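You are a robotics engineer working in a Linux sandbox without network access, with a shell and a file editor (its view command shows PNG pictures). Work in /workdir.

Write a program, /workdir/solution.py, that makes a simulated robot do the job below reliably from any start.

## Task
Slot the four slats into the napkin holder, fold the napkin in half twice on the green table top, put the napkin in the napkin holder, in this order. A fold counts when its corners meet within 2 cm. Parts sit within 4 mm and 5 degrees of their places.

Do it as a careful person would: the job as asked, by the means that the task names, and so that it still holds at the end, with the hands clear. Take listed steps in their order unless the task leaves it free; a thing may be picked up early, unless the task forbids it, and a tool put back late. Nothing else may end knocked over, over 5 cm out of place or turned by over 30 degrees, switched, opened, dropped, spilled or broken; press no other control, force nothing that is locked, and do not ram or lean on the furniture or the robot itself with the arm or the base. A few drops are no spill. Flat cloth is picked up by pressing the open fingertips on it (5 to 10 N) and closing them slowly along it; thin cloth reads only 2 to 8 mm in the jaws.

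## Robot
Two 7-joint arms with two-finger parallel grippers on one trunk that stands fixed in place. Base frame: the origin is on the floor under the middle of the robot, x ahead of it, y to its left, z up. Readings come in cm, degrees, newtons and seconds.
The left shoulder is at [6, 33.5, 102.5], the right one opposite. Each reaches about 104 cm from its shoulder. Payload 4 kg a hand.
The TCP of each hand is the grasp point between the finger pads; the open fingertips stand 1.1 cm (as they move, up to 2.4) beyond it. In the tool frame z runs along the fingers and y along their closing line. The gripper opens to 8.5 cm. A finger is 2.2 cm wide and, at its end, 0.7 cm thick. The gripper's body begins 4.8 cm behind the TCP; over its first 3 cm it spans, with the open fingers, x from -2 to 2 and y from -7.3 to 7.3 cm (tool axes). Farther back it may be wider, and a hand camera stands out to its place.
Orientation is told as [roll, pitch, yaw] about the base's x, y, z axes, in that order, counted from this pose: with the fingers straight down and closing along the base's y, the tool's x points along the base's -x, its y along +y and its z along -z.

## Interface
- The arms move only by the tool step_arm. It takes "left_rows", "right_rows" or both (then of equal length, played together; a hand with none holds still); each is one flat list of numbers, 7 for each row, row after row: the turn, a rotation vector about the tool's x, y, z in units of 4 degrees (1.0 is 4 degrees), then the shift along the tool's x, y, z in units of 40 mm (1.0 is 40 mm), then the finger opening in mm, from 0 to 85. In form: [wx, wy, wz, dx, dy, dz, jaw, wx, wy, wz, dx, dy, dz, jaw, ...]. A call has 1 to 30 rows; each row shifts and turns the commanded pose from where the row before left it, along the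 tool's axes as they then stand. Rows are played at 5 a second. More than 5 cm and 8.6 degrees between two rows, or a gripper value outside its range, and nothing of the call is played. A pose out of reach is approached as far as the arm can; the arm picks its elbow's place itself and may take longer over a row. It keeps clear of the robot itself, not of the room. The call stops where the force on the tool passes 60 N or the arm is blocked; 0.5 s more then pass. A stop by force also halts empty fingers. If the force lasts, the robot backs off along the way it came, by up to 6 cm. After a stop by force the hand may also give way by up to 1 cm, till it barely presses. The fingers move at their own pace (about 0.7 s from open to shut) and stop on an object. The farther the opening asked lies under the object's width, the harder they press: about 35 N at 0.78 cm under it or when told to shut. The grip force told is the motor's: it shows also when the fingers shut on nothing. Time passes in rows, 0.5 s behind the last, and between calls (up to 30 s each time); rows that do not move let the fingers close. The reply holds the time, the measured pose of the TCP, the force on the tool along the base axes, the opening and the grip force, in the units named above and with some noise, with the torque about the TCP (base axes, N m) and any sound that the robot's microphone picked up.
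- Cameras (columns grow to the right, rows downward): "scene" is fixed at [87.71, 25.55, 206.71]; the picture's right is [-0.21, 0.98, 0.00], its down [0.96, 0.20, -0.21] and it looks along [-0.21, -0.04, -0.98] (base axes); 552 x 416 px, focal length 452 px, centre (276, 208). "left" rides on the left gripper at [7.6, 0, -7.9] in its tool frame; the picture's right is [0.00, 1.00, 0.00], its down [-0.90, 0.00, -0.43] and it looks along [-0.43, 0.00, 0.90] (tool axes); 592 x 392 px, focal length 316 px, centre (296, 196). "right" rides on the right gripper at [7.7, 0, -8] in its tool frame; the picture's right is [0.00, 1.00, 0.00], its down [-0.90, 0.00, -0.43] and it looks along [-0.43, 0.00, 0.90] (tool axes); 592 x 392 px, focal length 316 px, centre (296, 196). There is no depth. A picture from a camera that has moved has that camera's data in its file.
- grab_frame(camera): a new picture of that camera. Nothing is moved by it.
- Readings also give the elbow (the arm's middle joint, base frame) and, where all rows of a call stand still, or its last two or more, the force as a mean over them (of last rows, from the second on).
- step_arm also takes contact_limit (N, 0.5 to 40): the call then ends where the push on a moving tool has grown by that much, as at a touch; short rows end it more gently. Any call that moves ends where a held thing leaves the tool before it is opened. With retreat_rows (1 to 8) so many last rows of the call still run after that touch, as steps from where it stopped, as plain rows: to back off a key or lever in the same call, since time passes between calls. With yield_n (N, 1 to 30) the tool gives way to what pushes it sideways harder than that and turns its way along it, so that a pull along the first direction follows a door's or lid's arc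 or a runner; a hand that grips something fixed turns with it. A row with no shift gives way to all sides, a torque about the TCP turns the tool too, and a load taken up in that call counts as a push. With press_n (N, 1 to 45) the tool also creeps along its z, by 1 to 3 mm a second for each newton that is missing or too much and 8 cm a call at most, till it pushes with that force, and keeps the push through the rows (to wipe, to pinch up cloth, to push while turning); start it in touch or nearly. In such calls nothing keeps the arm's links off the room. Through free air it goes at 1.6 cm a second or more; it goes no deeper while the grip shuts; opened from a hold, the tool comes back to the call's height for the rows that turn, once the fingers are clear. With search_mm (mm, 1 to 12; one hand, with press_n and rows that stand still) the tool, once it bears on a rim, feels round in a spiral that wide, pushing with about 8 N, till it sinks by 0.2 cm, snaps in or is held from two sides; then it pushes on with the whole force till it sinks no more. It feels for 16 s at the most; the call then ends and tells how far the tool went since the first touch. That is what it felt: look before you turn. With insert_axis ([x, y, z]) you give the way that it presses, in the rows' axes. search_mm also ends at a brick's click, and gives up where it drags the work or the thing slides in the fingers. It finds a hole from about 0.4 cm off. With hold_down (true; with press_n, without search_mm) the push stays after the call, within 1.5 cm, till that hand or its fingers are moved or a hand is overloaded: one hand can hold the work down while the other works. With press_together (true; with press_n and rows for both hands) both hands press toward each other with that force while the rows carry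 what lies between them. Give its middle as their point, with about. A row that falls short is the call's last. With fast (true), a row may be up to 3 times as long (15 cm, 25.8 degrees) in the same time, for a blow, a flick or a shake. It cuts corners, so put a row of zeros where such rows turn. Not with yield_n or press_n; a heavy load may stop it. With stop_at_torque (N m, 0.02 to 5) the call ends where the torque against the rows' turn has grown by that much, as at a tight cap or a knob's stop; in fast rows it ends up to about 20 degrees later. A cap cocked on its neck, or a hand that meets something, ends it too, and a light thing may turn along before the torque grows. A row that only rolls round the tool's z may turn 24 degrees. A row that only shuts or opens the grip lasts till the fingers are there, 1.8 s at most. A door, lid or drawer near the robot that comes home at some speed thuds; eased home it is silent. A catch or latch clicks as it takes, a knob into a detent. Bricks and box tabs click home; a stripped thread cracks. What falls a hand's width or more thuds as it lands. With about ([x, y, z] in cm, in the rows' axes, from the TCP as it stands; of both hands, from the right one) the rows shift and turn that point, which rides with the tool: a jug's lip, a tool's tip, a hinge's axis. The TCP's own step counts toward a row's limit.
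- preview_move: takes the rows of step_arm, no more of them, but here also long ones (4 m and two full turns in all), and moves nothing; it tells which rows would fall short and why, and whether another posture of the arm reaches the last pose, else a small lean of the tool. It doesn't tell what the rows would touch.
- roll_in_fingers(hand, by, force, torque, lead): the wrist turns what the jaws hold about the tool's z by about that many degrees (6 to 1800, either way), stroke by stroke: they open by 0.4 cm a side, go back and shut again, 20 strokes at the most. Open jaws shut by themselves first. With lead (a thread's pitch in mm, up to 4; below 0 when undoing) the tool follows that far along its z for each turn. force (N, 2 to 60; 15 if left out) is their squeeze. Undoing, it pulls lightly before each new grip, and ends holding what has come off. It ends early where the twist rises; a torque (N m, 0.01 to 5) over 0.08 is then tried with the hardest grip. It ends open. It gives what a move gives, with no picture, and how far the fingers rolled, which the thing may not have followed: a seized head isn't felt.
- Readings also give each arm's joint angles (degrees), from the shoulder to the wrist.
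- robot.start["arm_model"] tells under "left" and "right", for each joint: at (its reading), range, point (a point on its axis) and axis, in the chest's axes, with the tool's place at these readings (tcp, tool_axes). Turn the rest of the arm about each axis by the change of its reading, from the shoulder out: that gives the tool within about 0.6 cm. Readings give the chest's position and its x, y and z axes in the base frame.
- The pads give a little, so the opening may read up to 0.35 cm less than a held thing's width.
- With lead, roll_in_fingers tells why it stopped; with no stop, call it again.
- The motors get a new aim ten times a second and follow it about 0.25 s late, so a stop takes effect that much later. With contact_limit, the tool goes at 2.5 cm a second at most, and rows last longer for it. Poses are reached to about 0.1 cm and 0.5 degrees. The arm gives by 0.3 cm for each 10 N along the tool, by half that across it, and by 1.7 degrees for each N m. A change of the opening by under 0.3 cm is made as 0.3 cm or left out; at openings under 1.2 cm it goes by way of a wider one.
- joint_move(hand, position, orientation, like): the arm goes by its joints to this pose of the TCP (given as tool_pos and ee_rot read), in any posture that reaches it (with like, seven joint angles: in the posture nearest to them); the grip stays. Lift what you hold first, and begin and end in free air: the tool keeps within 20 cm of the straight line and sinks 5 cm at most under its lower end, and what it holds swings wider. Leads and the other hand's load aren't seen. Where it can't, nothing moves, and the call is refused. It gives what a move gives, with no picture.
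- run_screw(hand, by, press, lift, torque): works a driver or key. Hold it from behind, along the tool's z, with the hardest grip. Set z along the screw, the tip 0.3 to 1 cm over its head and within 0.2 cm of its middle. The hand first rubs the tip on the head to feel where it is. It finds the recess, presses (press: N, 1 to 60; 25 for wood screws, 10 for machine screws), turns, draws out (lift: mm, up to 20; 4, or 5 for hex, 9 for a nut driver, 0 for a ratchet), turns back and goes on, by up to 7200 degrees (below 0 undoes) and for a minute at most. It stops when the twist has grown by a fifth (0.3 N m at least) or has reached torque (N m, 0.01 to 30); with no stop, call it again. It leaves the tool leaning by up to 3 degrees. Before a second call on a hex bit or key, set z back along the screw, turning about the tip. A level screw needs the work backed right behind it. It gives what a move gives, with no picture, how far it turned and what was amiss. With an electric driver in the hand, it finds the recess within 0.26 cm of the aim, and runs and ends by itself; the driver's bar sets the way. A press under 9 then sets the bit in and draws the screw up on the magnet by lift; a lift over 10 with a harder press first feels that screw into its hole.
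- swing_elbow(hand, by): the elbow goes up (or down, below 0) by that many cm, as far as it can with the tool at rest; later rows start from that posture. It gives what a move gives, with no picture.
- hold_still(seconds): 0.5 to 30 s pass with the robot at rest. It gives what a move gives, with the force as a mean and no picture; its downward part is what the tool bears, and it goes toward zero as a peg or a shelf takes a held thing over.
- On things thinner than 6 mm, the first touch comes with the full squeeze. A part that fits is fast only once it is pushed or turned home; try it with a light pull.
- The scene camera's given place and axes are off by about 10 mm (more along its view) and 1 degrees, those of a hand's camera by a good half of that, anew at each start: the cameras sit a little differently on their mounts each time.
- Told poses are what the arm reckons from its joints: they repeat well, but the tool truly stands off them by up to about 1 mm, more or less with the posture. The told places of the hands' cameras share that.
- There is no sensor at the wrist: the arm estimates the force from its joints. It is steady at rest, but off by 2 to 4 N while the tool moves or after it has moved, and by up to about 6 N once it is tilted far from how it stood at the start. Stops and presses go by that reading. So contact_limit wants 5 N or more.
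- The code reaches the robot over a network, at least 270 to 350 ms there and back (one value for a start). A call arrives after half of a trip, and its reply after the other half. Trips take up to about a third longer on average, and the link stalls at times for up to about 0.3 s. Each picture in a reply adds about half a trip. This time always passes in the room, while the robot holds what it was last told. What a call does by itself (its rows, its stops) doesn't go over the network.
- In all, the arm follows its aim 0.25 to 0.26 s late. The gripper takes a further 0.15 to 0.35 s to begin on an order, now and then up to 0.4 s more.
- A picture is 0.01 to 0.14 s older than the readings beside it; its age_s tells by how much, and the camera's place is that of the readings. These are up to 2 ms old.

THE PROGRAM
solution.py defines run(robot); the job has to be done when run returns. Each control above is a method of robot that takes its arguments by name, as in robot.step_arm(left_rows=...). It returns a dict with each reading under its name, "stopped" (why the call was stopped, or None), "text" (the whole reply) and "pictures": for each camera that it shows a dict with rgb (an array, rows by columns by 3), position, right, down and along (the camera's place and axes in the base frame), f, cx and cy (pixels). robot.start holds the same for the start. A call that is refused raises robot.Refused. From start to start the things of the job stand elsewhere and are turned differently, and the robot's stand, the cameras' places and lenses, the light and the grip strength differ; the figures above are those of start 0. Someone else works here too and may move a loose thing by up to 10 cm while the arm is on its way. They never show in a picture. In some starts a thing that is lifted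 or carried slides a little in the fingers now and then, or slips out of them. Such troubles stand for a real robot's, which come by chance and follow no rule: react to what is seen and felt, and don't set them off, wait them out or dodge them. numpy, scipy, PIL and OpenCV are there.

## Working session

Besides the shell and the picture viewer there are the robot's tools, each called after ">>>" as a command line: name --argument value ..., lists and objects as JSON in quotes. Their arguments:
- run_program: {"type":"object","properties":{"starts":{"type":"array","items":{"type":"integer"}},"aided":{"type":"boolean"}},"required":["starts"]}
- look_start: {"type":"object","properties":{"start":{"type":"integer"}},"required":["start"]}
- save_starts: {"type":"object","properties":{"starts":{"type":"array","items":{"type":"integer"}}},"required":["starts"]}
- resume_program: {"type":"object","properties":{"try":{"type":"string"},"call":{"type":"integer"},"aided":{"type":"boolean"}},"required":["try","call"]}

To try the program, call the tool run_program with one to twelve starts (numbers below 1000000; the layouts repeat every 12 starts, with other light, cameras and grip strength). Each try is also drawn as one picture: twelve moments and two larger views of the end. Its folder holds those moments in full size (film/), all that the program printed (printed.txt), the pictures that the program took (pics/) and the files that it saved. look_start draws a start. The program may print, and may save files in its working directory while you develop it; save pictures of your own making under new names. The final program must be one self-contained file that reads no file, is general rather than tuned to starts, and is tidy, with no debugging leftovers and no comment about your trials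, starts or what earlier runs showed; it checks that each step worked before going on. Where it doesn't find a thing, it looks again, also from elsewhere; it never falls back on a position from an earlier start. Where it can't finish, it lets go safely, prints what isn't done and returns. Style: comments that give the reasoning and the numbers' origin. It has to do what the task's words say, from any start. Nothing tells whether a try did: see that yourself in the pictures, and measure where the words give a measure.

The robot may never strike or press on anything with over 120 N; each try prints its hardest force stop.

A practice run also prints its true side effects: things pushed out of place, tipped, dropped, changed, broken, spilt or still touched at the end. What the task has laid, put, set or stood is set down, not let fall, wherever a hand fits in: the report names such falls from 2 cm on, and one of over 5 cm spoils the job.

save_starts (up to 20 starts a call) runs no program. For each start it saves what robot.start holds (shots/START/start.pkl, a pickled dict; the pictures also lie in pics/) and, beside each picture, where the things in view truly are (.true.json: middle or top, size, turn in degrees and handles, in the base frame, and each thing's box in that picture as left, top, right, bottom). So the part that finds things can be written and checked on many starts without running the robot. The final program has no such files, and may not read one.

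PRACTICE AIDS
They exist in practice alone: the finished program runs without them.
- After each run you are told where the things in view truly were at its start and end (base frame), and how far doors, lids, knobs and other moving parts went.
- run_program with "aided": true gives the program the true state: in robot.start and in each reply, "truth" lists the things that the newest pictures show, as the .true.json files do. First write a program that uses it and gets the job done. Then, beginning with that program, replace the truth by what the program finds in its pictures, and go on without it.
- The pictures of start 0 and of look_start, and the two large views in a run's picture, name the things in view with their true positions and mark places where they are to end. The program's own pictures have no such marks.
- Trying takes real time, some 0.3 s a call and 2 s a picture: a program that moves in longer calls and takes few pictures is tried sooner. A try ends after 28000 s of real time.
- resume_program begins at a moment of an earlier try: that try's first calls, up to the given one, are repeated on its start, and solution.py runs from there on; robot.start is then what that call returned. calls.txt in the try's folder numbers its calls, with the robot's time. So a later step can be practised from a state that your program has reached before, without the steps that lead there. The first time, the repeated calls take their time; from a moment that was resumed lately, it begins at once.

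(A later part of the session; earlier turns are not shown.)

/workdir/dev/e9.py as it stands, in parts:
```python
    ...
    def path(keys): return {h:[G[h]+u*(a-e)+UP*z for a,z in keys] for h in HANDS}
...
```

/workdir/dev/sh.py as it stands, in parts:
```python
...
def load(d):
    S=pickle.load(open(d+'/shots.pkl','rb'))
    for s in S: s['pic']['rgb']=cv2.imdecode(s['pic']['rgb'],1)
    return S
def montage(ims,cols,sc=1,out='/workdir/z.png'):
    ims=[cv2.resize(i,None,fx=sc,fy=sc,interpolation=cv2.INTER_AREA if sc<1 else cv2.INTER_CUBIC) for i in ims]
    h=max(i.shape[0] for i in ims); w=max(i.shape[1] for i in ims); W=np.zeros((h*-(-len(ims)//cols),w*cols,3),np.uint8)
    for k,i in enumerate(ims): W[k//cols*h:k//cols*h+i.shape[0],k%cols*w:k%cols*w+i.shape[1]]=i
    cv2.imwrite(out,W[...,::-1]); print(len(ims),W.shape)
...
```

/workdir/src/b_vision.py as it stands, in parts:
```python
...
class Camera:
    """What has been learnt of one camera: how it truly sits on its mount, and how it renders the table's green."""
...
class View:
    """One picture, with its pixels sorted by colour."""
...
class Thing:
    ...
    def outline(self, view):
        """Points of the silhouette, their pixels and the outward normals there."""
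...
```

```bash
cd /workdir; cat src/d_slats.py
```

```text
# ---------------------------------------------------------------- slats

class Grip:
    """The tool's pose in the frame of a slat."""

    def __init__(self, place, axes):
        self.place, self.axes = np.array(place, float), axes

    @classmethod
    def by_faces(cls, tilt):
        """From the top edge, the fingers leaning along the slat. They go as deep as the links behind the pads, which
        flare 3.2 cm from the tips, allow between slats. The place along the slat leaves its far end 0.7 cm inside the
        picture, whose border is 6.4 degrees ahead of the fingers; near 32 degrees that is the slat's middle."""
        c, s = math.cos(math.radians(tilt)), math.sin(math.radians(tilt))
        height = 2.42 * c + 1.1 * s - (3.2 * c - 0.25 * s)
        axes = join_axes(0, tilt)
        camera = axes @ CAMERA_PLACE
        sight = camera[0] + (camera[2] + height) * math.tan(math.radians(tilt + 5))
        return cls([max(-4.0, 9.65 + 0.7 - sight), 0.0, 2.0 + height], axes)

    @classmethod
    def by_edges(cls, tilt):
        """For a slat that lies on its face: near one end, leaving the middle to the other hand, with the fingertips
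        0.28 cm above the underside so as not to catch what it lies on."""
        axes = turn_by([-90, 0, 0]) @ join_axes(0, tilt)
        lowest = axes @ [-1.1 * (tilt > 0), 0, tip_reach(4.0)]
        return cls(np.array([6.4, -0.45 + 0.28, 0.0]) - lowest * [0.5, 1, 0], axes)

    @classmethod
    def between(cls, tool, slat):
        return cls(slat.local(tool[0]), slat.axes.T @ tool[1])

    def tool(self, slat, *opening):
        return (slat.world(self.place), slat.axes @ self.axes, *opening)

    def slat(self, tool):
        axes = tool[1] @ self.axes.T
        return Slat(tool[0] - axes @ self.place, axes)


def raised(slat, by, direction=UP):
    return Slat(slat.place + direction * by, slat.axes)


class Slatting:
    """Brings the slats into the holder, one at a time, each time starting from what is seen."""
    TILTS = sorted(range(8, 54, 2), key=lambda tilt: abs(tilt - 31))
    CARRY = 7.0  # of the slat's lowest corner over the table: 2 cm clear of seated slats, and a short fall if it slips

    def __init__(self, bench):
        self.bench, self.arms = bench, bench.arms
        self.grips = {}  # how each hand last took a slat

    def run(self):
        bench, hand = self.bench, None
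        for _ in range(24):
            try:
                view = bench.inspect_holder(hand)
                if len(bench.seated) == 4:
                    return
                hand = self.next_slat(view)
            except Mishap:
                hand = None
                self.let_go()
        raise GiveUp("not all four slats are in the holder")

    # -- finding

    def loose_spots(self, views):
        """Places with red that is not a seated slat, those nearest the holder first, as they may be in the way."""
        bench = self.bench
        cells, seated = bench.table_cells(2.0, 1.0), [bench.holder.slot(k) for k in bench.seated]
        red = np.any([v.shows(grow(grow(v.red & ~grow(v.cover(seated), 3), -1), 1), cells) for v in views], axis=0)
        spots = [rectangle(cells[patch & red])[0] for patch in patches(grow(red, 5), 1) if (patch & red).sum() > 20]
        return sorted(spots, key=lambda spot: apart(spot, bench.holder.place))

    def next_slat(self, holder_view):
        bench = self.bench
        spots = self.loose_spots([holder_view, bench.look("scene")])
        for attempt in range(3):
            for spot in spots:
                hand = bench.nearer_hand(spot)
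                outward = azimuth_of(spot - self.arms.shoulder[hand])
                slants = [unit(outward + turn + 25 * attempt)[:2] * lean for turn, lean in ((65, 38), (-65, 38), (0, 0))]
                views = [bench.look_at(hand, spot, 31, slant) for slant in slants]
                slats = find_slats(views, spot, bench.level, [bench.holder.slot(k) for k in bench.seated])
                if slats:
                    return self.handle(slats)
            # An arm may have hidden them, or they were moved meanwhile.
            bench.rest(*HANDS)
            spots = self.loose_spots([bench.look("scene")])
        raise GiveUp("a slat is missing")

    # -- planning

    def reaches(self, hand, grip, slat, back=UP):
        return all(self.arms.margin(hand, *grip.tool(raised(slat, by, back))) > 0.8 for by in (0, 6.5))

    def clearance(self, points, others):
        return min(points[:, 2].min() - self.bench.level, *(thing.distance(points).min() for thing in others))

    def room_for(self, grip, slat, opening, back, others):
        """Whether the open hand can come in along `back`, and the slat be lifted, without touching anything."""
        place, axes = grip.tool(slat)
        points = place + gripper_points(opening) @ axes.T
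        return (all(self.clearance(points + back * by, others) > 0.12 for by in (0, 1.5, 3, 5))
                and all(self.clearance(raised(slat, by).world(Slat.body), others) > -0.35 for by in (1, 2)))

    def slots_for(self, hand, grip):
        """The empty sides, each with its direction, in which this hand can seat a slat held that way."""
        bench = self.bench
        return [(k, way) for k in range(4) for way in (1, -1) if k not in bench.seated
                and self.reaches(hand, grip, bench.holder.slot(k).flipped(way, 1))
                and self.reaches(hand, grip, raised(bench.holder.slot(k).flipped(way, 1).moved([0, 0, 0, 0, -7, 0]), 3), 0 * UP)]

    def direct(self, hand, slat, others):
        """A grip on the slat, and a side that the same hand reaches with it."""
        for tilt, way in itertools.product(self.TILTS, (1, -1)):
            grip, source = Grip.by_faces(tilt), slat.flipped(way, 1)
            if self.reaches(hand, grip, source, source.axes[:, 2]):
                sides = self.slots_for(hand, grip)
                if sides and self.room_for(grip, source, 2.0, source.axes[:, 2], others):
                    return grip, source, sides[0]
        return None

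    def free_places(self):
        """Upright poses on clear table, well inside its edges, those nearest the holder first."""
        bench = self.bench
        cells, scene = bench.table_cells(1.0), bench.look("scene")
        taken = scene.shows(grow(grow(scene.wood | scene.red, -1), 1), cells) & (bench.inside_rim(cells) > 2)
        taken = np.vstack([cells[taken][::3], bench.holder.world(np.mgrid[-12:13:2, -12:13:2, 0:1].reshape(3, -1).T)])
        middles = bench.table_cells(2.0, -13.0, 4.0).reshape(-1, 3)
        for middle in sorted(middles, key=lambda p: apart(p, bench.holder.place))[:90]:
            for turn in range(0, 360, 30):
                slat = Slat(middle, turn_z(turn))
                if slat.distance(taken).min() > 7 and bench.inside_rim(slat.world(CUBE * Slat.boxes[0, 1])).min() > 6:
                    yield slat

    def stand_for(self, hand, grip, places):
        """Where this hand can stand the slat so that a hand can take it on to an empty side."""
        useful = [(h, Grip.by_faces(t)) for h in HANDS for t in self.TILTS[::2] if self.slots_for(h, Grip.by_faces(t))]
        for place in places:
            if self.reaches(hand, grip, place) and any(
                    self.reaches(h, g, place.flipped(way, 1)) for h, g in useful for way in (1, -1)):
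                return place
        return None

    def handle(self, slats):
        """Takes one of the slats a step on: into a side, to where the other hand reaches it, or back on its edge."""
        bench = self.bench
        slats = [s.flipped(1, 1 if s.axes[2, 2] > 0 else -1) for s in slats]
        # Whatever lies on top goes first; of a row, the one that is nearest the robot.
        slats.sort(key=lambda s: (-round(s.place[2] - bench.level - 2.6), s.place[0]))
        jobs = [(s, [bench.holder] + [o for o in slats if o is not s]) for s in slats]
        on_edge = [job for job in jobs if job[0].axes[2, 2] > 0.75]
        for (slat, others), hand in itertools.product(on_edge, HANDS):
            plan = self.direct(hand, slat, others)
            if plan:
                grip = self.take(hand, *plan[:2], 2.0)
                self.seat(hand, grip, *plan[2])
                return hand
        places = list(self.free_places())
        for (slat, others), hand, tilt, way in itertools.product(on_edge, HANDS, self.TILTS, (1, -1)):
            grip, source = Grip.by_faces(tilt), slat.flipped(way, 1)
            if self.reaches(hand, grip, source) and self.room_for(grip, source, 2.0, source.axes[:, 2], others):
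                place = self.stand_for(hand, grip, places)
                if place:
                    self.stand(hand, self.take(hand, grip, source, 2.0), place)
                    return None
        for slat, others in jobs:
            plan = self.edge_grip(slat, others)
            if plan:
                return self.turn_up(*plan, places)
        self.shift(*jobs[0])
        return None

    def edge_grip(self, slat, others):
        if abs(slat.axes[2, 1]) < 0.55:
            return None
        for tilt, opening, way, hand in itertools.product((0, 10, 20, 30), (5.6, 4.7), (1, -1), HANDS):
            grip, source = Grip.by_edges(tilt), slat.flipped(way, way if slat.axes[2, 1] > 0 else -way)
            if self.reaches(hand, grip, source) and self.room_for(grip, source, opening, source.axes[:, 1], others):
                return hand, grip, source, opening
        return None

    # -- doing

    def close_on(self, hand, grip, slat, opening, freedom):
        """Comes over the slat, measures it once more from there, and grips it. Returns the grip as it came out."""
        bench, arms = self.bench, self.arms
        back = slat.axes[:, 1 if opening > 3 else 2]
        bench.go({hand: [grip.tool(raised(slat, 6.5, back), 6.5)]})
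        view = bench.look(hand)
        slat = fit(slat, [view], freedom, (10, 6, 4, 3, 2))
        if slat.support[0] < 0.4 or filled_share(slat, [view]) < 0.85:
            raise Mishap("the slat is no longer where it was")
        bench.go({hand: [grip.tool(raised(slat, by, back), opening) for by in (6.0, 4.0, 3.7, 3.7)]})
        if not arms.move(hand, grip.tool(slat, opening), step=0.8, contact_limit=9):
            raise Mishap("the fingers met something")
        thickness = 4.0 if opening > 3 else 0.9
        arms.grip([hand], thickness + 0.4, 0, 0)
        if not thickness - 0.45 < arms.width(hand) < thickness + 0.3:
            raise Mishap("the slat is not in the fingers")
        # The pads centre the slat and turn it square to themselves; along them it stays as it lay.
        found = Grip.between(arms.pose(hand), slat)
        closing = np.abs(grip.axes[:, 1]).round()
        turn = Rotation.from_matrix(found.axes @ grip.axes.T).as_rotvec(degrees=True)
        self.grips[hand] = Grip(found.place * (1 - closing), turn_by(turn * closing) @ grip.axes)
        return self.grips[hand]

    def take(self, hand, grip, slat, opening):
        bench = self.bench
        bench.rest(OTHER[hand])
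        if self.arms.pose(hand)[0][2] < bench.level + 13:
            bench.rise(hand, 6)
        grip = self.close_on(hand, grip, slat, opening, [0.4, 0.2, 0.15, 1, 1, 1])
        bench.rise(hand, max(3.5, bench.level + self.CARRY - slat.lowest()))
        self.check_held(hand)
        return grip

    def check_held(self, hand):
        if self.arms.width(hand) < 0.45:
            raise Mishap("the slat slipped out")

    def carry(self, hand, grip, goal):
        """Over everything on the table, and bowed away from its near edge, beyond which a slat could not be saved."""
        bench, arms = self.bench, self.arms
        start, end, way = arms.pose(hand), grip.tool(goal), []
        count = int(max(apart(start[0], end[0]) / 3.6, abs(arms.angles(hand, *start) - arms.angles(hand, *end)).sum() / 7)) + 2
        for share in np.linspace(0, 1, count + 1)[1:-1]:
            place, axes = arms.between(hand, start, end, share)
            bow = min(1.0, 4 * share, 4 - 4 * share) * max(0.0, 14 - bench.inside_rim(place))
            place = place + bench.table.axes[:, 0] * bow * min(1.0, apart(start[0], end[0]) / 30)
            place = place + UP * max(0.0, bench.level + self.CARRY - grip.slat((place, axes)).lowest())
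            inward = unit(azimuth_of(arms.shoulder[hand] - place))
            way.append((place + inward * max(0.0, arms.posture(hand, place, axes)[0] - 72.6), axes))
        whole = arms.follow({hand: way + [end]}, 4.6)
        self.check_held(hand)
        if not whole:
            raise Mishap("the slat could not be carried there")

    def seat(self, hand, grip, side, way):
        """The slots taper by 2 mm on each side, but lengthwise there is 1 mm of play and no lead-in. So the near end
        goes in first, 3 mm short of its post; it is slid up to the post, which puts the far end right, and the far end
        is then lowered."""
        bench, arms = self.bench, self.arms
        self.carry(hand, grip, raised(bench.holder.slot(side).flipped(way, 1), bench.level + self.CARRY - bench.holder.place[2]))
        view = bench.look(hand)
        self.check_held(hand)
        expected = grip.slat(view.tool())
        held = fit(expected, [view], [0.4, 0.1, 0.3, 0, 1, 0.3], (14, 9, 5, 3, 2))
        hidden = grow(view.cover([held]) | view.dark, 1)
        holder = fit(bench.holder, [view], [0.12, 0.12, 0, 0, 0, 0.15], (4, 3, 2), hidden=hidden)
        if holder.support[0] < 0.35:
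            raise Mishap("the holder is no longer where it was")
        if held.support[0] < 0.4 or np.linalg.norm(held.place - expected.place) > 1.0:
            raise Mishap("the slat has slid in the fingers")
        seen, slot = Grip.between(view.tool(), held), holder.slot(side).flipped(way, 1)

        def pose(short, height, pitch):
            """The near lower corner so far from the slot's end and above its floor."""
            axes = slot.axes @ turn_by([0, -pitch, 0])
            corner = slot.world([short - Holder.SLOT_END, 0, height - 2.0])
            return seen.tool(Slat(corner + axes @ [9.65, 0, 2.0], axes))

        bench.go({hand: [pose(0.4, 5.0, 7), pose(0.4, 4.0, 7)]}, 1.5)
        # The end's face leans over the post by 1.1 cm x tan(pitch); 1 mm more makes sure of the touch.
        way_in = [pose(0.4, 2.1, 7)] * 2 + [pose(0.02 * pitch - 0.1, 2.1, pitch) for pitch in (7, 7, 5.5, 4, 2.5, 1, 0)]
        arms.move(hand, *way_in, pose(0.0, -0.5, 0), step=0.45, contact_limit=9)
        self.check_held(hand)
        if arms.pose(hand)[0][2] - pose(0, 0, 0)[0][2] > 1.0:
            raise Mishap("the slat does not go in")
        self.release(hand)

    def release(self, hand):
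        self.arms.grip([hand], *(self.arms.width(hand) + more for more in (0.6, 1.5, 1.5)))
        self.bench.rise(hand, 4)
        self.bench.rise(hand, 6, 6.0)

    def stand(self, hand, grip, place):
        self.carry(hand, grip, raised(place, self.CARRY))
        self.arms.move(hand, grip.tool(raised(place, 2.2)), step=2.0)
        # A push levels a slat that has turned in the fingers.
        self.arms.move(hand, grip.tool(raised(place, -0.4)), step=0.45, contact_limit=8)
        self.release(hand)

    def turn_up(self, hand, grip, slat, opening, places):
        """A slat that lies on its face is lifted by its edges and rolled by 45 degrees; the other hand, leaning 45
        degrees the other way, takes it by its faces."""
        bench, arms, taker = self.bench, self.arms, OTHER[hand]
        grips = sorted((Grip.by_faces(t) for t in self.TILTS if t > 22), key=lambda g: not self.slots_for(taker, g))
        for second, place in itertools.product(grips, places):
            if abs(wrap(azimuth_of(place.axes[:, 0]))) > 31:
                continue
            offered = raised(place, 8).moved([0, 0, 0, 90 - 45 * SIDE[hand], 0, 0])
            taken = offered.flipped(1, -SIDE[hand])
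            if self.reaches(hand, grip, offered, offered.axes[:, 1]) and self.reaches(taker, second, taken, taken.axes[:, 2]):
                break
        else:
            raise GiveUp("there is no room to turn a slat upright")
        grip = self.take(hand, grip, slat, opening)
        self.carry(hand, grip, offered)
        taken = grip.slat(arms.pose(hand)).flipped(1, -SIDE[hand])
        bench.go({taker: [second.tool(raised(taken, 14, taken.axes[:, 2]), 6.5)]})
        self.check_held(hand)
        second = self.close_on(taker, second, taken, 2.6, [0.5, 0.5, 0.1, 1, 0.5, 5])
        place, axes = arms.pose(hand)
        arms.grip([hand], 4.8, 5.8, 5.8)
        bench.go({hand: [(place + offered.axes[:, 1] * by, axes) for by in (2.5, 6.5)]}, 2.0)
        bench.rest(hand)
        sides = self.slots_for(taker, second)
        if sides:
            self.seat(taker, second, *sides[0])
            return taker
        self.stand(taker, second, self.stand_for(taker, second, places) or places[0])
        return None

    def shift(self, slat, others):
        """Where no finger fits beside the slat, a fingertip pressed on it draws it to where one does."""
        bench, arms = self.bench, self.arms
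        hand = bench.nearer_hand(slat.place)
        shifts = [unit(a) * d for d in (2.5, 5) for a in range(0, 360, 30)]
        room = [self.clearance(slat.world(Slat.body) + s + 0.3 * UP, others) + bool(self.edge_grip(raised(slat, 1, s), others))
                for s in shifts]
        shift, top = shifts[int(np.argmax(room))], slat.world(Slat.body)[np.abs(Slat.body[:, 0]) < 1]
        top = top[top[:, 2] > top[:, 2].max() - 0.3].mean(0) + 0.2 * UP
        outward = azimuth_of(top - arms.shoulder[hand])
        for tilt in range(0, 50, 5):
            axes = join_axes(outward, *unit(outward)[:2] * tilt)
            place = top - axes[:, 2] * tip_reach(0) + UP * 1.1 * abs(axes[2, 0])
            if min(arms.margin(hand, place + p, axes) for p in (shift, 8 * UP)) > 1:
                break
        bench.rest(OTHER[hand])
        bench.go({hand: [(place + 8 * UP, axes, 0), (place + 1.5 * UP, axes, 0)]})
        arms.move(hand, (place - 0.8 * UP, axes), step=0.45, contact_limit=6)
        arms.move(hand, (arms.pose(hand)[0] + shift, axes), step=0.5, press_n=5)
        bench.rise(hand, 10)

    def let_go(self):
        """After a mishap: a slat still held is set down on clear table, and the hands come up."""
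        bench, arms = self.bench, self.arms
        for hand in HANDS:
            place, axes = arms.pose(hand)
            holding = arms.jaw[hand] == 0 and arms.width(hand) > 0.45
            if place[2] < bench.level + 11:
                bench.rise(hand, bench.level + 12 - place[2], 0 if holding else max(arms.jaw[hand], 1.6))
        for hand in sorted(HANDS, key=lambda h: arms.jaw[h] == 0 and arms.width(h) > 0.45):
            try:
                if arms.jaw[hand] == 0 and arms.width(hand) > 0.45:
                    self.set_down(hand)
                bench.rest(hand)
            except Mishap:
                bench.rise(hand, 5)

    def set_down(self, hand):
        grip, places = self.grips[hand], list(self.free_places())
        if self.arms.width(hand) > 3:
            places = [Slat(p.place - 1.55 * UP, p.axes @ turn_by([90, 0, 0])) for p in places]
        now = grip.slat(self.arms.pose(hand)).axes[:, 0]
        place = next((p for p in places if p.axes[:, 0] @ now > 0.4 and self.reaches(hand, grip, p)), None)
        place = place or next((p for p in places if self.reaches(hand, grip, p)), None)
        if not place:
            raise GiveUp("there is no room to set a slat down")
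        self.stand(hand, grip, place)
```

```bash
cd /workdir; cat dev/m1.py dev/dbg.py dev/c4.py; echo ------; cat dev/e15.py
```

```text
import math

import cv2
import numpy as np
from scipy.spatial.transform import Rotation as Rot

HANDS = ("left", "right")
UPPER_ARM, FOREARM, HAND_LENGTH = 42.08, 31.43, 30.95
FINGERS_DOWN = np.diag([1.0, -1.0, -1.0])


def unit(azimuth):
    a = math.radians(azimuth)
    return np.array([math.cos(a), math.sin(a), 0.0])


def azimuth_of(v):
    return math.degrees(math.atan2(v[1], v[0]))


def wrap(angle, period=360.0):
    return (angle + period / 2) % period - period / 2


def turn_z(angle):
    c, s = math.cos(math.radians(angle)), math.sin(math.radians(angle))
    return np.array([[c, -s, 0.0], [s, c, 0.0], [0.0, 0.0, 1.0]])


def turn_by(rotvec):
    return cv2.Rodrigues(np.radians(np.array(rotvec, float)))[0]


def rotvec_of(matrix):
    return Rot.from_matrix(matrix).as_rotvec(degrees=True)


def aim(heading, tilt=0.0):
    return turn_z(heading) @ turn_by([0.0, -tilt, 0.0]) @ FINGERS_DOWN


def split_axes(axes):
    d = axes[:, 2]
    lean = d[:2] / max(np.hypot(*d[:2]), 1e-9) * math.degrees(math.acos(np.clip(-d[2], -1, 1)))
    return np.r_[azimuth_of((turn_by([lean[1], -lean[0], 0]).T @ axes)[:, 0]), lean]


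def join_axes(angles):
    return turn_by([angles[2], -angles[1], 0]) @ turn_z(angles[0]) @ FINGERS_DOWN


def tip_reach(opening):
    return math.sqrt(5.75 ** 2 - (opening / 2 - 0.55) ** 2) - 3.3


def tip_offset(axes, opening=0.0):
    return axes @ [-1.1 * np.clip(axes[2, 0] / 0.1, -1, 1), 0.0, tip_reach(opening)]


class Arms:
    def __init__(self, robot):
        self.robot = robot
        self.reading = robot.start
        chest = np.array(robot.start["chest position"], float)
        self.shoulder = {h: chest + [6.0, s * 33.5, 0.0] for h, s in zip(HANDS, (1, -1))}
        self.jaw = {h: float(np.clip(robot.start[h + "_width"], 0, 8.5)) for h in HANDS}

    def pose(self, hand):
        r = self.reading
        axes = Rot.from_euler("xyz", r[hand + "_ee_rot"], degrees=True).as_matrix() @ np.diag([-1.0, 1.0, -1.0])
        return np.array(r[hand + "_tool_pos"], float), axes

    def width(self, hand):
        return self.reading[hand + "_width"]

    def force(self, hand):
        return np.array(self.reading[hand + "_contact_force"], float)

    def posture(self, hand, place, axes):
        d = axes[:, 2]
        span = np.asarray(place, float) - HAND_LENGTH * d - self.shoulder[hand]
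        stretch = np.linalg.norm(span)
        cosine = (stretch ** 2 + FOREARM ** 2 - UPPER_ARM ** 2) / (2 * stretch * FOREARM)
        slope = math.asin(span[2] / stretch) - math.acos(np.clip(cosine, -1, 1))
        forearm = unit(azimuth_of(span)) * math.cos(slope) + [0, 0, math.sin(slope)]
        bend = math.degrees(math.acos(np.clip(forearm @ d, -1, 1)))
        outward = forearm - (forearm @ d) * d
        roll = math.degrees(math.atan2(-np.cross(d, outward) @ axes[:, 0], outward @ axes[:, 0]))
        across = unit(azimuth_of(span) + 90)
        twist = math.degrees(math.atan2(across @ d, np.cross(across, forearm) @ d))
        return stretch, bend, twist, roll, azimuth_of(span)

    def margin(self, hand, place, axes):
        stretch, bend, twist, roll, _ = self.posture(hand, place, axes)
        return min(73.4 - stretch, stretch - 26, (116 - bend) / 3, (bend - 18) / 3, (135 - abs(twist)) / 8,
                   (170 - abs(roll)) / 5)

    def _angles(self, hand, place, axes):
        angles = split_axes(axes)
        *_, roll, azimuth = self.posture(hand, place, axes)
        angles[0] = azimuth + roll + wrap(angles[0] - azimuth - roll)
        return angles

    def rows(self, ways, step=4.0, turn=8.0):
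        state, out = {}, {h: [] for h in ways}
        for h in ways:
            place, axes = self.pose(h)
            state[h] = [place, axes, self._angles(h, place, axes), self.jaw[h]]
        for k in range(max(len(w) for w in ways.values())):
            goals, count = {}, 1
            for h, way in ways.items():
                place, axes, angles, jaw = state[h]
                point = way[min(k, len(way) - 1)]
                goal = np.asarray(point[0], float), self._angles(h, point[0], point[1])
                goals[h] = goal + (point[2] if len(point) > 2 else jaw,)
                change = goal[1] - angles
                count = max(count, math.ceil(np.linalg.norm(goal[0] - place) / step - 0.02),
                            math.ceil((abs(change[0]) + np.hypot(*change[1:])) / turn - 0.02))
            for h, (goal, goal_angles, jaw) in goals.items():
                place, axes, angles, _ = state[h]
                for i in range(1, count + 1):
                    ahead = join_axes(angles + (goal_angles - angles) * i / count)
                    shift = axes.T @ (goal - place) / count
                    out[h].append([*rotvec_of(axes.T @ ahead) / 4, *shift / 4, jaw * 10])
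                    axes = ahead
                state[h] = [goal, axes, goal_angles, jaw]
        return out

    def play(self, rows, **options):
        total = len(next(iter(rows.values())))
        for first in range(0, total, 30):
            part = {h: r[first:first + 30] for h, r in rows.items()}
            self.reading = self.robot.step_arm(
                **{h + "_rows": [float(x) for row in r for x in row] for h, r in part.items()}, **options)
            for h, r in part.items():
                self.jaw[h] = r[-1][6] / 10
            if self.reading["stopped"] or "out of reach" in self.reading["text"]:
                return False
        return True

    def follow(self, ways, step=4.0, **options):
        return self.play(self.rows(ways, step), **options)

    def move(self, hand, *way, step=4.0, **options):
        return self.follow({hand: way}, step, **options)

    def grip(self, hands, *openings, **options):
        return self.play({h: [[0.0] * 6 + [w * 10] for w in openings] for h in hands}, **options)
import pickle
LOG=open('log.txt','w')
def log(*a): LOG.write(' '.join(str(np.round(x,2).tolist()) if isinstance(x,(np.ndarray,np.floating,float)) else str(x) for x in a)+'\n'); LOG.flush()
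LAY={(66.6,-10.3):0,(68.3,-7.4):1,(67.8,-7.4):2,(73.1,-8.2):3,(71.3,-13.0):4,(64.1,-9.2):5,(70.8,-8.5):6,(74.6,-11.8):7,(66.6,-6.0):8,(72.5,-11.8):9,(71.2,-7.2):10,(69.6,-6.3):11}
def thing(r,name,key='centre'): return [t for t in r['truth'] if t['name']==name and key in t]
_play=Arms.play
def play(s,rows,**o):
    ok=_play(s,rows,**o)
    for l in s.reading['text'].split('\n'):
        if 'stops so far' not in l and not l.startswith(('time','left_','right_','chest','left joints','right joints')): log('     >',s.reading['time'],l)
    return ok
Arms.play=play
def show(b,tag,hs=HANDS):
    L=b.reading
    log(tag,'t',L['time'],*[f"| {h[0]} {L[h+'_tool_pos']} {split_axes(b.pose(h)[1]).round(1).tolist()} F{L[h+'_contact_force']} w{L[h+'_width']} g{L[h+'_gripper_force']}" for h in hs])
def grab(b,c): return b.robot.grab_frame(camera=c)
def nap(b,tag='',cam='scene'):
    n=thing(grab(b,cam),'napkin')
    if not n: log('  no napkin'); return
    n=n[0]; C=np.array(n['own_corners'])
    D=np.linalg.norm(C[:,None]-C[None],axis=2)
    log('   napkin',tag,n['own_corners'],'top',n['top_z'],'open',n['lies_open'],'D',np.sort(D[np.triu_indices(4,1)]).round(1).tolist()); return C
def lin(a,b,n): return [np.array(a,float)+(np.array(b,float)-np.array(a,float))*t for t in np.linspace(0,1,n+1)[1:]]
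UP=np.array([0,0,1.0]); TABLE=74.0
def nrm(v): v=np.array(v,float); v[2]=0; return v/np.linalg.norm(v)
def tip_pose(tip,axes,jaw=0.0):
    "tip: xy of fingertips' middle, z of their lowest edge"
    drop=1.1*abs(axes[2,0])+(jaw/2+.7)*abs(axes[2,1])
    return np.asarray(tip,float)+UP*drop-axes[:,2]*tip_reach(jaw),axes
def easy(b,h,tip,head,least=0,jaw=0.0,want=1.5):
    d=nrm(np.asarray(tip)-b.shoulder[h]); best=None
    if np.ndim(least)==0: least=[least,0]
    for t in sorted(np.arange(-30,62,1.0),key=abs):
        p=tip_pose(tip,join_axes([head,least[0]+t*d[0],least[1]+t*d[1]]),jaw); m=b.margin(h,*p)
        if m>=want: return (*p,jaw)
        if best is None or m>best[0]: best=m,(*p,jaw)
    return best[1]
def go(b,ways,step=4):
    t=b.reading['time']; ok=b.follow(ways,step)
    log('   margins',[round(float(min(b.margin(h,*w[:2]) for w in ways[h])),1) for h in ways],'n',max(map(len,ways.values())),'lean',[round(max(np.hypot(*split_axes(w[1])[1:]) for w in ways[h])) for h in ways],'dt',round(b.reading['time']-t,1),*[(h[0],w[0].round().tolist(),np.round(b.posture(h,*w[:2])).tolist()) for h in ways for w in [min(ways[h],key=lambda w:b.margin(h,*w[:2]))] if b.margin(h,*w[:2])<1])
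def upright(b,h,g,head,W):
    for t in range(0,50,2):
        for s in (1,-1):
            R=aim(head,s*t)
            if min(b.margin(h,*tip_pose(g+UP*z,R,W)) for z in (0,3))>.4: return R
    return aim(head)
def pinch(b,G,H,W,F=8):
    R={h:upright(b,h,G[h],H[h],W) for h in G}
    go(b,{h:[easy(b,h,G[h]+UP*8,H[h],0,W),(*tip_pose(G[h]+UP*2,R[h],W),W)] for h in G},3)
    b.follow({h:[(*tip_pose(G[h]+UP*.25,R[h],W),W)] for h in G},1)
    b.grip(G,*[W]*5,press_n=F); show(b,'pressed',G)
    b.grip(G,*np.linspace(W,0,int(W/.6)+1)[1:],0,0,press_n=F); show(b,'closed',G)
    p={h:b.pose(h) for h in G}
    b.follow({h:[(p[h][0]+[0,0,1.2],p[h][1])] for h in G},.4)
def rect(c,size,yaw):
    a,d=unit(yaw)*size[0]/2,unit(yaw+90)*size[1]/2; c=np.array(c,float)
    return np.array([c+a+d,c-a+d,c-a-d,c+a-d])[:,:2]
def gap(P,Q):
    best=-1e9
    for X in (P,Q):
        for i in (0,1):
            n=X[i+1]-X[i]; n=n/np.linalg.norm(n)
            best=max(best,(P@n).min()-(Q@n).max(),(Q@n).min()-(P@n).max())
    return best
def obstacles(truth): return [rect(t['centre'],t['size'],t['yaw']) for t in truth if 'centre' in t and t['name'] in('napkin holder','side slat','slotted block')]
def free_place(obs,size,want):
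    best=None
    for x in np.arange(want[0],want[0]+10,.5):
        for y in np.arange(want[1]-8,want[1]+8,.5):
            g=min(gap(rect([x,y,0],size,0),o) for o in obs)
            s=min(g,2.0)-.1*(x-want[0])-.03*abs(y-want[1])
            if best is None or s>best[0]: best=s,x,y,g
    log('place',best); return np.array([best[1],best[2],74.1])
------
X=np.array([1.,0,0]); Y=np.array([0,1.,0]); RIM=50.3; SG={'left':.5,'right':-.5}
def rim_axes(head,t,s): return turn_by([0,-t,0])@turn_by([s,0,0])@aim(head)
def at(tip,R,w=0.0): return (np.asarray(tip,float)-R[:,2]*tip_reach(w),R,w)
def lead(R):
    "from the middle of the fingertips' line to its leading corner, within the plane across y"
    d=R[:,2]*[1,0,1]; d/=np.linalg.norm(d); return d*1.1*abs(R[:,0]@d)
def upward(R): return R[:,1]*np.sign(R[2,1])
def scoop(b,ys,R,tag):
    P={h:np.array([RIM-.2,ys[h],74.5])-lead(R[h]) for h in ys}
    def low(h,dx,dz,w): return at(P[h]+[dx,0,dz]+upward(R[h])*w/2,R[h],w)
    go(b,{h:[low(h,-5,3,6.5),low(h,-4.0,-3.0,6.5),low(h,-1.2,-2.9,6.5)] for h in ys},2.5)
    b.follow({h:[low(h,-1.2*k,-2.9*k,6.5*k) for k in np.linspace(1,0,10)[1:]]+[low(h,0,0,0)]*3 for h in ys}); show(b,'closed',ys)
    nap(b,tag,list(ys)[0]); return P
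def drag(b,G,D,H,F,tag):
    R={h:upright(b,h,G[h],H[h],0) for h in G}
    go(b,{h:[(*tip_pose(G[h]+UP*5,R[h]),0),(*tip_pose(G[h]+UP*.5,R[h]),0)] for h in G},3)
    b.grip(G,0,0,0,0,0,0,press_n=F); pp={h:b.pose(h) for h in G}
    b.follow({h:[(pp[h][0]+D[h],pp[h][1])] for h in G},.8,press_n=F); show(b,'dragged',G); pp={h:b.pose(h) for h in G}
    b.follow({h:[(pp[h][0]+UP*1.5,pp[h][1]),(pp[h][0]-pp[h][1][:,2]*7,pp[h][1],6)] for h in G},2)
    return nap(b,tag,list(G)[0])
def sweep(b,h,pin,u,head,W,F):
    g=np.array([*(pin-u*W/2)[:2],74.0]); R=upright(b,h,g,head,W)
    go(b,{h:[(*tip_pose(g+UP*8,R,W),W),(*tip_pose(g+UP*2,R,W),W)]},3)
    b.follow({h:[(*tip_pose(g+UP*.3,R,W),W)]},1)
    b.grip([h],*[W]*5,press_n=F); p,R=b.pose(h)
    b.follow({h:[(p+u*(W-w)/2,R,w) for w in list(np.linspace(W,0,int(W/.55)+1)[1:])+[0,0]]},press_n=F); show(b,'closed',[h]); p,R=b.pose(h)
    t=p+R[:,2]*2.42; t[2]=74.1; return t
def slide_off(b,hands):
    pp={h:b.pose(h) for h in hands}; W={}
    for h in hands:
        p,R=pp[h]; p=p+upward(R)*.8
        W[h]=[(p,R,1.6),(p,R,1.6),(p,R,1.6),(p-X*1,R),(p-X*2,R),(p-X*3,R),(p-X*4,R),(p-X*5+UP*2,R,5),(p-X*3+UP*8,R,5)]
    b.follow(W)
def run(robot):
    b=Arms(robot); mock='mock' in robot.start
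    Hd=thing(robot.start,'napkin holder')[0]
    L=LAY[tuple(Hd['centre'][:2])]
    drape,F,test4={0:(0,6,1),1:(1,6,0),2:(0,12,1),3:(2,6,0),4:(3,6,0),5:(0,3,1),7:(1,6,0),9:(0,20,0)}[L]; OV=2.7; hem=OV-.2
    log('variant',L,drape,F,test4)
    C=np.array(thing(robot.start,'napkin')[0]['own_corners']); c=C.mean(0)
    def corner(sx,sy): return C[np.argmax((C-c)@[sx,sy,0])]
    E={'left':corner(-1,1)-Y*1.6,'right':corner(-1,-1)+Y*1.6}; H={'left':90,'right':90}
    b.follow({'left':[([50,45,98],aim(90,0))],'right':[([50,5,98],aim(90,10))]})
    C=drag(b,{h:E[h]+X*4.5 for h in E},{h:X*(RIM-OV-E[h][0]) for h in E},H,6,'rim')
    c=C.mean(0); R={'left':rim_axes(90,33,-15),'right':rim_axes(90,33,0)}
    P=scoop(b,{'left':corner(-1,1)[1]-1.8,'right':corner(-1,-1)[1]+1.6},R,'f1got'); grab(b,'right')
    yc=(P['left'][1]+P['right'][1])/2; y1=26.5; Lh=32.3-hem
    def ways(keys): return {h:[at(P[h]+[k[0]+.2,k[1]-yc-.2*SG[h],k[2]-.5],R[h]) for k in keys] for h in HANDS}
    k0=[-.2,yc,.5]
    if not drape:
        e=4.0; k2=[e-2.5,y1,Lh+2]; k3=[e+19,y1,Lh-17.65]
        go(b,ways(lin(k0,[3,yc,18],9)+lin([3,yc,18],k2,9))); nap(b,'f1hang','left')
        go(b,ways(lin(k2,k3,22)))
    else:
        S=Lh-OV; k2=[-3,y1,Lh+2]; k3=[16.5,y1,S-14]; ka=[-2,y1,S+.3]; kb={1:[7,y1,S-2],2:[6,y1,S-1],3:[6,y1,S-3.2]}[drape]
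        go(b,ways(lin(k0,[2,yc,18],9)+lin([2,yc,18],k2,9)+lin(k2,ka,4))); robot.hold_still(seconds=1); nap(b,'f1hang','left')
        go(b,ways(lin(ka,[3,y1,S-.2],5)+lin([3,y1,S-.2],kb,4)+lin(kb,k3,16)))
    C=nap(b,'f1half','left'); grab(b,'right')
    if mock: C=np.array([[RIM-2.7,y1+16,74],[RIM-2.7,y1-16,74],[70,0,80],[70,0,80]])
    low=C[np.argsort(C[:,2])[:2]]; low=low[np.argsort(-low[:,1])]; W={}
    ex=np.where(low[:,0]<RIM,RIM-np.hypot(RIM-low[:,0],74.1-low[:,2]),low[:,0])
    for i,h in enumerate(HANDS):
        p0=P[h]+[k3[0]+.2,k3[1]-yc,k3[2]-.5]; p2=np.array([ex[i]+hem,low[i,1]+(-1.8,1.6)[i],74.7 if drape else 74.8])-lead(R[h]); p1=p2+UP*1.2
        W[h]=[at(p,R[h]) for p in [p0+(p1-p0)*t+(UP-X)*.707*4*t*(1-t) for t in np.linspace(0,1,15)[1:]]+lin(p1,p2,2)]
    go(b,W); nap(b,'f1down','left'); grab(b,'right')
    slide_off(b,HANDS); C=nap(b,'f1','left'); grab(b,'right')
    if mock: C=np.array([[RIM-2.7,y1+16,74],[RIM-2.7,y1-16,74]]*2)
    def ends(C):
        o=np.argsort(-C[:,1]); D=C.copy(); D[:,0]=np.where(C[:,0]<RIM,RIM-np.hypot(RIM-C[:,0],74.1-C[:,2]),C[:,0]); D[:,2]=74.1
        return D[o[:2]],D[o[2:]]
    A,B=ends(C)
    if not drape:
        E={'left':A.mean(0)-Y*2,'right':B.mean(0)+Y*2}
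        C2=drag(b,{h:E[h]+X*4.5 for h in E},{h:X*(RIM-OV-E[h][0]) for h in E},H,F,'f1rim')
        if not mock: A,B=ends(C2)
    # fold 2
    a=A.mean(0); R0=rim_axes(-90,45,20); yl=A[:,1].min()-1.5
    b.move('left',([62,52,92],aim(0),5))
    b.move('right',at([46,30,84],rim_axes(90,45,0),7),at([46,36,84],rim_axes(-90,45,20),7))
    pl=sweep(b,'left',a+X*13.6-Y*3.3,-Y,0,4.6,12)
    pr=scoop(b,{'right':yl},{'right':R0},'f2got')['right']
    d0=np.array([.6157,0,-.788]); m=(a[1]+B[:,1].mean())/2
    def arc(p,q,k): return p+(q-p)*k+UP*abs(q[1]-p[1])*.40*(1-abs(2*k-1)**1.5)
    def both(ks,ql,qr,n): return {'left':[at(arc(pl,ql,k),aim(0)) for k in ks],'right':[at(arc(pr,qr,k),rim_axes(-90-180*k,45-7*k,20*(1-2*k))) for k in ks]}
    def targets(B): return pl+(B.mean(0)-a)*[1,0,0]+Y*(B[:,1].mean()+a[1]-2*pl[1])+UP*.5, pr+(B.mean(0)-a)*[1,0,0]+Y*(B[:,1].mean()+a[1]-2*pr[1])+UP*.35
    ks=np.linspace(0,1,27)[1:]
    go(b,both(ks[:17],*targets(B),0)); C=nap(b,'f2half','right'); grab(b,'left')
    if not mock: B=ends(C)[1]
    go(b,both(ks[17:],*targets(B),0)); nap(b,'f2down','right'); grab(b,'left')
    p,Rl=b.pose('left')
    b.follow({'left':[(p-Y*w/2,Rl,w) for w in (1.3,2.2,3.1,4,4.6,4.6)]+[(p-Y*2.3+UP*3,Rl),(p+Y*4+UP*12,Rl)]})
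    slide_off(b,['right']); C=nap(b,'f2','right'); grab(b,'left')
    if mock: C=np.array([B[0]]*4)
    if np.ptp(C[:,:2],axis=0).max()>4: return
    S=np.vstack(ends(C)); s=S.mean(0)
    if test4:
        G={'left':s+[6,13,0],'right':s+[6,2.2,0]}; b.move('left',([60,35,88],aim(90),0))
        for d,tag in ((4,'f2in'),(-4,'f2out')):
            for h in G:
                drag(b,{h:G[h]},{h:X*d},{'left':90,'right':-90},F,tag); G[h]=G[h]+X*d
                break
            break
        return
    R={'left':rim_axes(90,30,-25),'right':rim_axes(90,30,0)}
    b.follow({'left':[at([50,s[1]+22,86],R['left'],7)],'right':[at([46,s[1],84],R['right'],7)]})
    P=scoop(b,{'left':s[1]+13.8,'right':S[:,1].max()+1.4},R,'f3got'); grab(b,'right')
    c=(P['left']+P['right'])/2; turn=-50+(Hd['yaw']+50)%90; u3=unit(turn); hc=np.array([*Hd['centre'][:2],75.0])
    def ways(keys): return {h:[easy(b,h,k[:3]+turn_z(k[3])@(P[h]-c),90+k[3],turn_z(k[3])@[k[4],(k[5] if h=='left' else k[6]),0]) for k in keys] for h in HANDS}
    k0=[*c,0,28,-26,0];k1=[*(c+X*5+UP*13),0,15,-20,4];k1b=[*(c+X*6+UP*20),0,10,-16,6];k2=[*(hc+u3*7.5+UP*19),turn,10,-16,6];k3=[*(hc+u3*7.5+UP*14.5),turn,10,-16,6];k4=[*(hc-u3*5.2+UP*2.2),turn,10,-16,6];k5=[*(hc-u3*5.2+UP*.7),turn,10,-16,6]
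    go(b,ways(lin(k0,k1,8)+lin(k1,k1b,3))); nap(b,'f3hang','left')
    go(b,ways(lin(k1b,k2,18)+lin(k2,k3,3))); nap(b,'f3over','left')
    go(b,ways(lin(k3,k4,14)+lin(k4,k5,2))); nap(b,'f3down','left')
    pp={h:b.pose(h) for h in HANDS}
    b.follow({h:[(pp[h][0],pp[h][1],1.6)]*3+[(pp[h][0]-pp[h][1][:,2]*k,pp[h][1]) for k in (1,2,3,4,8,12)] for h in HANDS})
    nap(b,'f3','left'); grab(b,'right')
```

```bash
cd /workdir; cat dev/sh.py dev/mm.py dev/mock.py; cat /tmp/j.py; ls runs | tail -50; cat shots/0/pics/*scene*.true.json | head -60
```

```text
import sys,glob,pickle,re,cv2,numpy as np
def load(d):
    S=pickle.load(open(d+'/shots.pkl','rb'))
    for s in S: s['pic']['rgb']=cv2.imdecode(s['pic']['rgb'],1)
    return S
def montage(ims,cols,sc=1,out='/workdir/z.png'):
    ims=[cv2.resize(i,None,fx=sc,fy=sc,interpolation=cv2.INTER_AREA if sc<1 else cv2.INTER_CUBIC) for i in ims]
    h=max(i.shape[0] for i in ims); w=max(i.shape[1] for i in ims); W=np.zeros((h*-(-len(ims)//cols),w*cols,3),np.uint8)
    for k,i in enumerate(ims): W[k//cols*h:k//cols*h+i.shape[0],k%cols*w:k%cols*w+i.shape[1]]=i
    cv2.imwrite(out,W[...,::-1]); print(len(ims),W.shape)
def label(im,t):
    im=im.copy(); cv2.putText(im,t,(3,16),0,.55,(0,0,0),3); cv2.putText(im,t,(3,16),0,.55,(255,255,0),1); return im
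if __name__=='__main__':
    # sh.py runglob tagregex camletters cols scale [first:last] [crop]
    ims=[]
    for d in sorted(glob.glob('/workdir/runs/'+sys.argv[1])):
        L=[(i,s) for i,s in enumerate(load(d)) if re.fullmatch(sys.argv[2],s['tag']) and s['cam'][0] in sys.argv[3]]
        if len(sys.argv)>6: L=L[slice(*[int(x) if x else None for x in sys.argv[6].split(':')])]
        for i,s in L:
            im=s['pic']['rgb']
            if len(sys.argv)>7: l,t,r,b=map(int,sys.argv[7:11]); im=im[t:b,l:r]
            ims.append(label(im,f"{d.split('start')[-1]} {i} {s['tag']}"))
    montage(ims,int(sys.argv[4]),float(sys.argv[5]))
import sys,glob
from PIL import Image, ImageDraw
# usage: mm.py runglob from to cams cols scale [crop l t r b]
runs=sorted(glob.glob(f'/workdir/runs/{sys.argv[1]}'))
a,b,cams,cols,sc=int(sys.argv[2]),int(sys.argv[3]),sys.argv[4],int(sys.argv[5]),float(sys.argv[6])
crop=tuple(map(int,sys.argv[7:11])) if len(sys.argv)>7 else None
w,h=(592,416 if 's' in cams else 392) if not crop else (crop[2]-crop[0],crop[3]-crop[1])
w,h=int(w*sc),int(h*sc); cells=[]
for run in runs:
    fs=sorted([f for f in glob.glob(run+'/pics/*.png') if a<=int(f.split('/')[-1].split('_')[0])<=b and f.split('_')[-1][0] in cams],key=lambda f:int(f.split('/')[-1].split('_')[0]))
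    cells+=fs+[None]*(-len(fs)%cols)
W=Image.new('RGB',(w*cols,h*(len(cells)//cols)))
for i,f in enumerate(cells):
    if f is None: continue
    im=Image.open(f).convert('RGB')
    if crop: im=im.crop(crop)
    im=im.resize((int(im.width*sc),int(im.height*sc)),Image.LANCZOS); ImageDraw.Draw(im).text((3,3),f.split('/')[-3][4:]+' '+f.split('/')[-1][:-4],fill=(255,255,0))
    W.paste(im,((i%cols)*w,(i//cols)*h))
W.save('/workdir/z.png'); print(len(cells),W.size)
"""dry run: kinematic robot with frozen truth and pictures. usage: mock.py [starts]"""
import sys,pickle,json,glob,runpy,os,copy,numpy as np,builtins,symtable
from scipy.spatial.transform import Rotation as Rot
D=np.diag([-1.,1,-1])
class Mock:
    class Refused(Exception): pass
    def __init__(s,n):
        s.start=pickle.load(open(f'/workdir/shots/{n}/start.pkl','rb'))
        s.start['truth']=json.load(open(glob.glob(f'/workdir/shots/{n}/pics/*scene.true.json')[0]))['things']
        s.start['mock']=1; s.r=dict(s.start); s.calls=0
    def step_arm(s,**k):
        s.r=r=dict(s.r); n=0; s.calls+=1
        for h in('left','right'):
            if h+'_rows' not in k: continue
            rows=np.array(k[h+'_rows']).reshape(-1,7); assert 1<=len(rows)<=30 and n in(0,len(rows)); n=len(rows)
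            p=np.array(r[h+'_tool_pos'],float); R=Rot.from_euler('xyz',r[h+'_ee_rot'],degrees=True).as_matrix()@D
            for w in rows:
                assert np.linalg.norm(w[3:6])*4<=5 and np.linalg.norm(w[:3])*4<=8.6 and 0<=w[6]<=85,w
                p=p+R@w[3:6]*4; R=R@Rot.from_rotvec(w[:3]*4,degrees=True).as_matrix()
            r[h+'_tool_pos']=p.tolist(); r[h+'_ee_rot']=Rot.from_matrix(R@D).as_euler('xyz',degrees=True).tolist(); r[h+'_width']=max(.2,rows[-1][6]/10)
        r['time']=r['time']+n*.2+.9; r['stopped']=None; r['text']=''; return r
    def grab_frame(s,camera): return {'pictures':{camera:s.start['pictures'][camera]},'truth':s.start['truth'],'text':'','stopped':None}
    def hold_still(s,seconds): return s.r
def names(f):
    src=open(f).read(); top=symtable.symtable(src,f,'exec'); known={x.get_name() for x in top.get_symbols() if x.is_assigned() or x.is_imported() or x.is_namespace()}|set(dir(builtins))
    def walk(t):
        for x in t.get_symbols():
            if x.is_global() and x.is_referenced() and x.get_name() not in known: print('UNDEFINED',x.get_name(),'in',t.get_name())
        for c in t.get_children(): walk(c)
    walk(top)
if __name__=='__main__':
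    names('/workdir/solution.py'); os.makedirs('/tmp/mock',exist_ok=True); os.chdir('/tmp/mock')
    for n in sys.argv[1:]:
        m=Mock(int(n)); runpy.run_path('/workdir/solution.py')['run'](m); print(n,'ok',m.calls,'calls',round(m.r['time']),'s',[l.strip()[8:].split(' n ')[0] for l in open('log.txt') if 'margins' in l][:0])
import sys,time; sys.path.insert(0,'/workdir/dev')
from sh import *
for f in('a_head','b_vision','c_bench','d_slats'): exec(open(f'/workdir/src/{f}.py').read())
np.set_printoptions(precision=2,suppress=True,linewidth=200)
import m1
class R: start=pickle.load(open('/workdir/shots/0/start.pkl','rb'))
a,b=Arms(R),m1.Arms(R); rng=np.random.default_rng(0)
print(max(np.abs(np.array(a.posture('left',p,A))-b.posture('left',p,A)).max() for p,A in [(np.array([60,30,85])+rng.normal(0,8,3),join_axes(*rng.normal(0,[100,25,25]))) for _ in range(200)]))
for t in(8,16,24,31,40,50): print(t,Grip.by_faces(t).place)
for t in(0,20): g=Grip.by_edges(t); print(g.place,g.axes.T)
for n in range(12):
    S=pickle.load(open(f'/workdir/shots/{n}/start.pkl','rb')); v=View(Camera(1.2,1),S['pictures']['scene']); H=find_holder(v,75,4)
    import json; T=json.load(open(f'/workdir/shots/{n}/pics/000_scene.true.json'))['things'][0]
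    print(n,H and (H.place-[*T['centre'][:2],75],round(wrap(azimuth_of(H.axes[:,0])-T['yaw'],90),1),H.support),rectangle(v.on_level(np.argwhere(grow(v.table_top(),2))[:,::-1],74)))
010_start4
010_start5
010_start7
010_start8
010_start9
011_start0
011_start1
011_start2
011_start3
011_start4
011_start5
011_start7
011_start9
012_start0
012_start1
012_start11
012_start2
012_start3
012_start4
012_start5
012_start7
012_start9
013_start0
013_start1
013_start10
013_start11
013_start2
013_start3
013_start4
013_start5
013_start6
013_start7
013_start8
013_start9
014_start3
014_start5
015_start0
015_start1
015_start2
015_start3
015_start4
015_start5
015_start7
015_start9
017_start12
017_start14
017_start15
017_start16
017_start19
017_start21
{"time_s": 0.0, "things": [{"name": "napkin holder", "centre": [66.6, -10.3, 76.1], "size": [24.0, 24.0, 4.2], "yaw": -163.0, "tilt": 0, "foot_top_z": [74.0, 78.2], "box": [120, 160, 208, 249]}, {"name": "side slat", "centre": [60.1, 56.7, 76.6], "size": [19.3, 0.9, 4.0], "yaw": -126.0, "tilt": 0, "foot_top_z": [74.6, 78.6], "box": [367, 200, 419, 252]}, {"name": "side slat", "centre": [62.8, 54.7, 76.6], "size": [19.3, 0.9, 4.0], "yaw": -126.0, "tilt": 0, "foot_top_z": [74.6, 78.6], "box": [359, 208, 411, 259]}, {"name": "side slat", "centre": [65.6, 52.7, 76.6], "size": [19.3, 0.9, 4.0], "yaw": -126.0, "tilt": 0, "foot_top_z": [74.6, 78.6], "box": [350, 215, 402, 267]}, {"name": "side slat", "centre": [68.3, 50.7, 76.6], "size": [19.3, 0.9, 4.0], "yaw": -126.0, "tilt": 0, "foot_top_z": [74.6, 78.6], "box": [342, 223, 394, 276]}, {"name": "napkin", "centre": [67.0, 25.1, 74.0], "corners": [[50.0, 10.1, 74.1], [82.2, 8.5, 74.1], [83.2, 40.8, 74.1], [51.0, 42.4, 74.1]], "top_z": 74.1, "own_corners": [[51.0, 42.4, 74.1], [50.0, 10.1, 74.1], [82.2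, 8.5, 74.1], [83.2, 40.8, 74.1]], "lies_open": 1.0, "box": [215, 166, 347, 294]}, {"name": "green table top", "top": [79.8, 25.0, 74.0], "size": [119.0, 59.0], "yaw": -90.0}, {"name": "napkin holder", "top": [66.6, -10.3, 75.0], "size": [19.4, 19.4], "yaw": -163.0}, {"name": "slotted block", "centre": [64.2, 53.7, 74.9], "size": [14.0, 13.2, 1.8], "yaw": -126.0, "tilt": 0, "foot_top_z": [74.0, 75.8], "box": [346, 206, 411, 271]}]}
```

```bash
cd /workdir; cat > dev/lib.py <<'EOF'
import sys,time,json,glob,pickle; sys.path.insert(0,'/workdir/dev')
from sh import *
for f in sorted(glob.glob('/workdir/src/[a-y]_*.py')): exec(compile(open(f).read(),f,'exec'))
np.set_printoptions(precision=2,suppress=True,linewidth=200)
def paint(v):
    im=np.zeros(v.rgb.shape,np.uint8)+128
    for m,c in ((v.green,(0,160,0)),(v.wood,(230,200,120)),(v.red,(255,0,0)),(v.blue,(0,0,255)),(v.dark,(0,0,0))): im[m]=c
    return im
def pic(path):
    p=json.load(open(path[:-4]+'.json')); p['rgb']=cv2.imread(path)[...,::-1].copy(); return p
def draw(im,v,th,c=(255,255,0)):
    for px in th.outline(v)[1]: im[int(round(px[1])),int(round(px[0]))]=c
EOF
cat > /tmp/k.py <<'EOF'
exec(open('/workdir/dev/lib.py').read())
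ims=[]
for n in (5,6,8):
    S=pickle.load(open(f'/workdir/shots/{n}/start.pkl','rb')); v=View(Camera(1.2,1),S['pictures']['scene'])
    ims+= [v.rgb.astype(np.uint8),paint(v)]
montage(ims,2,1)
EOF
python /tmp/k.py
```

```text
6 (1248, 1104, 3)
```

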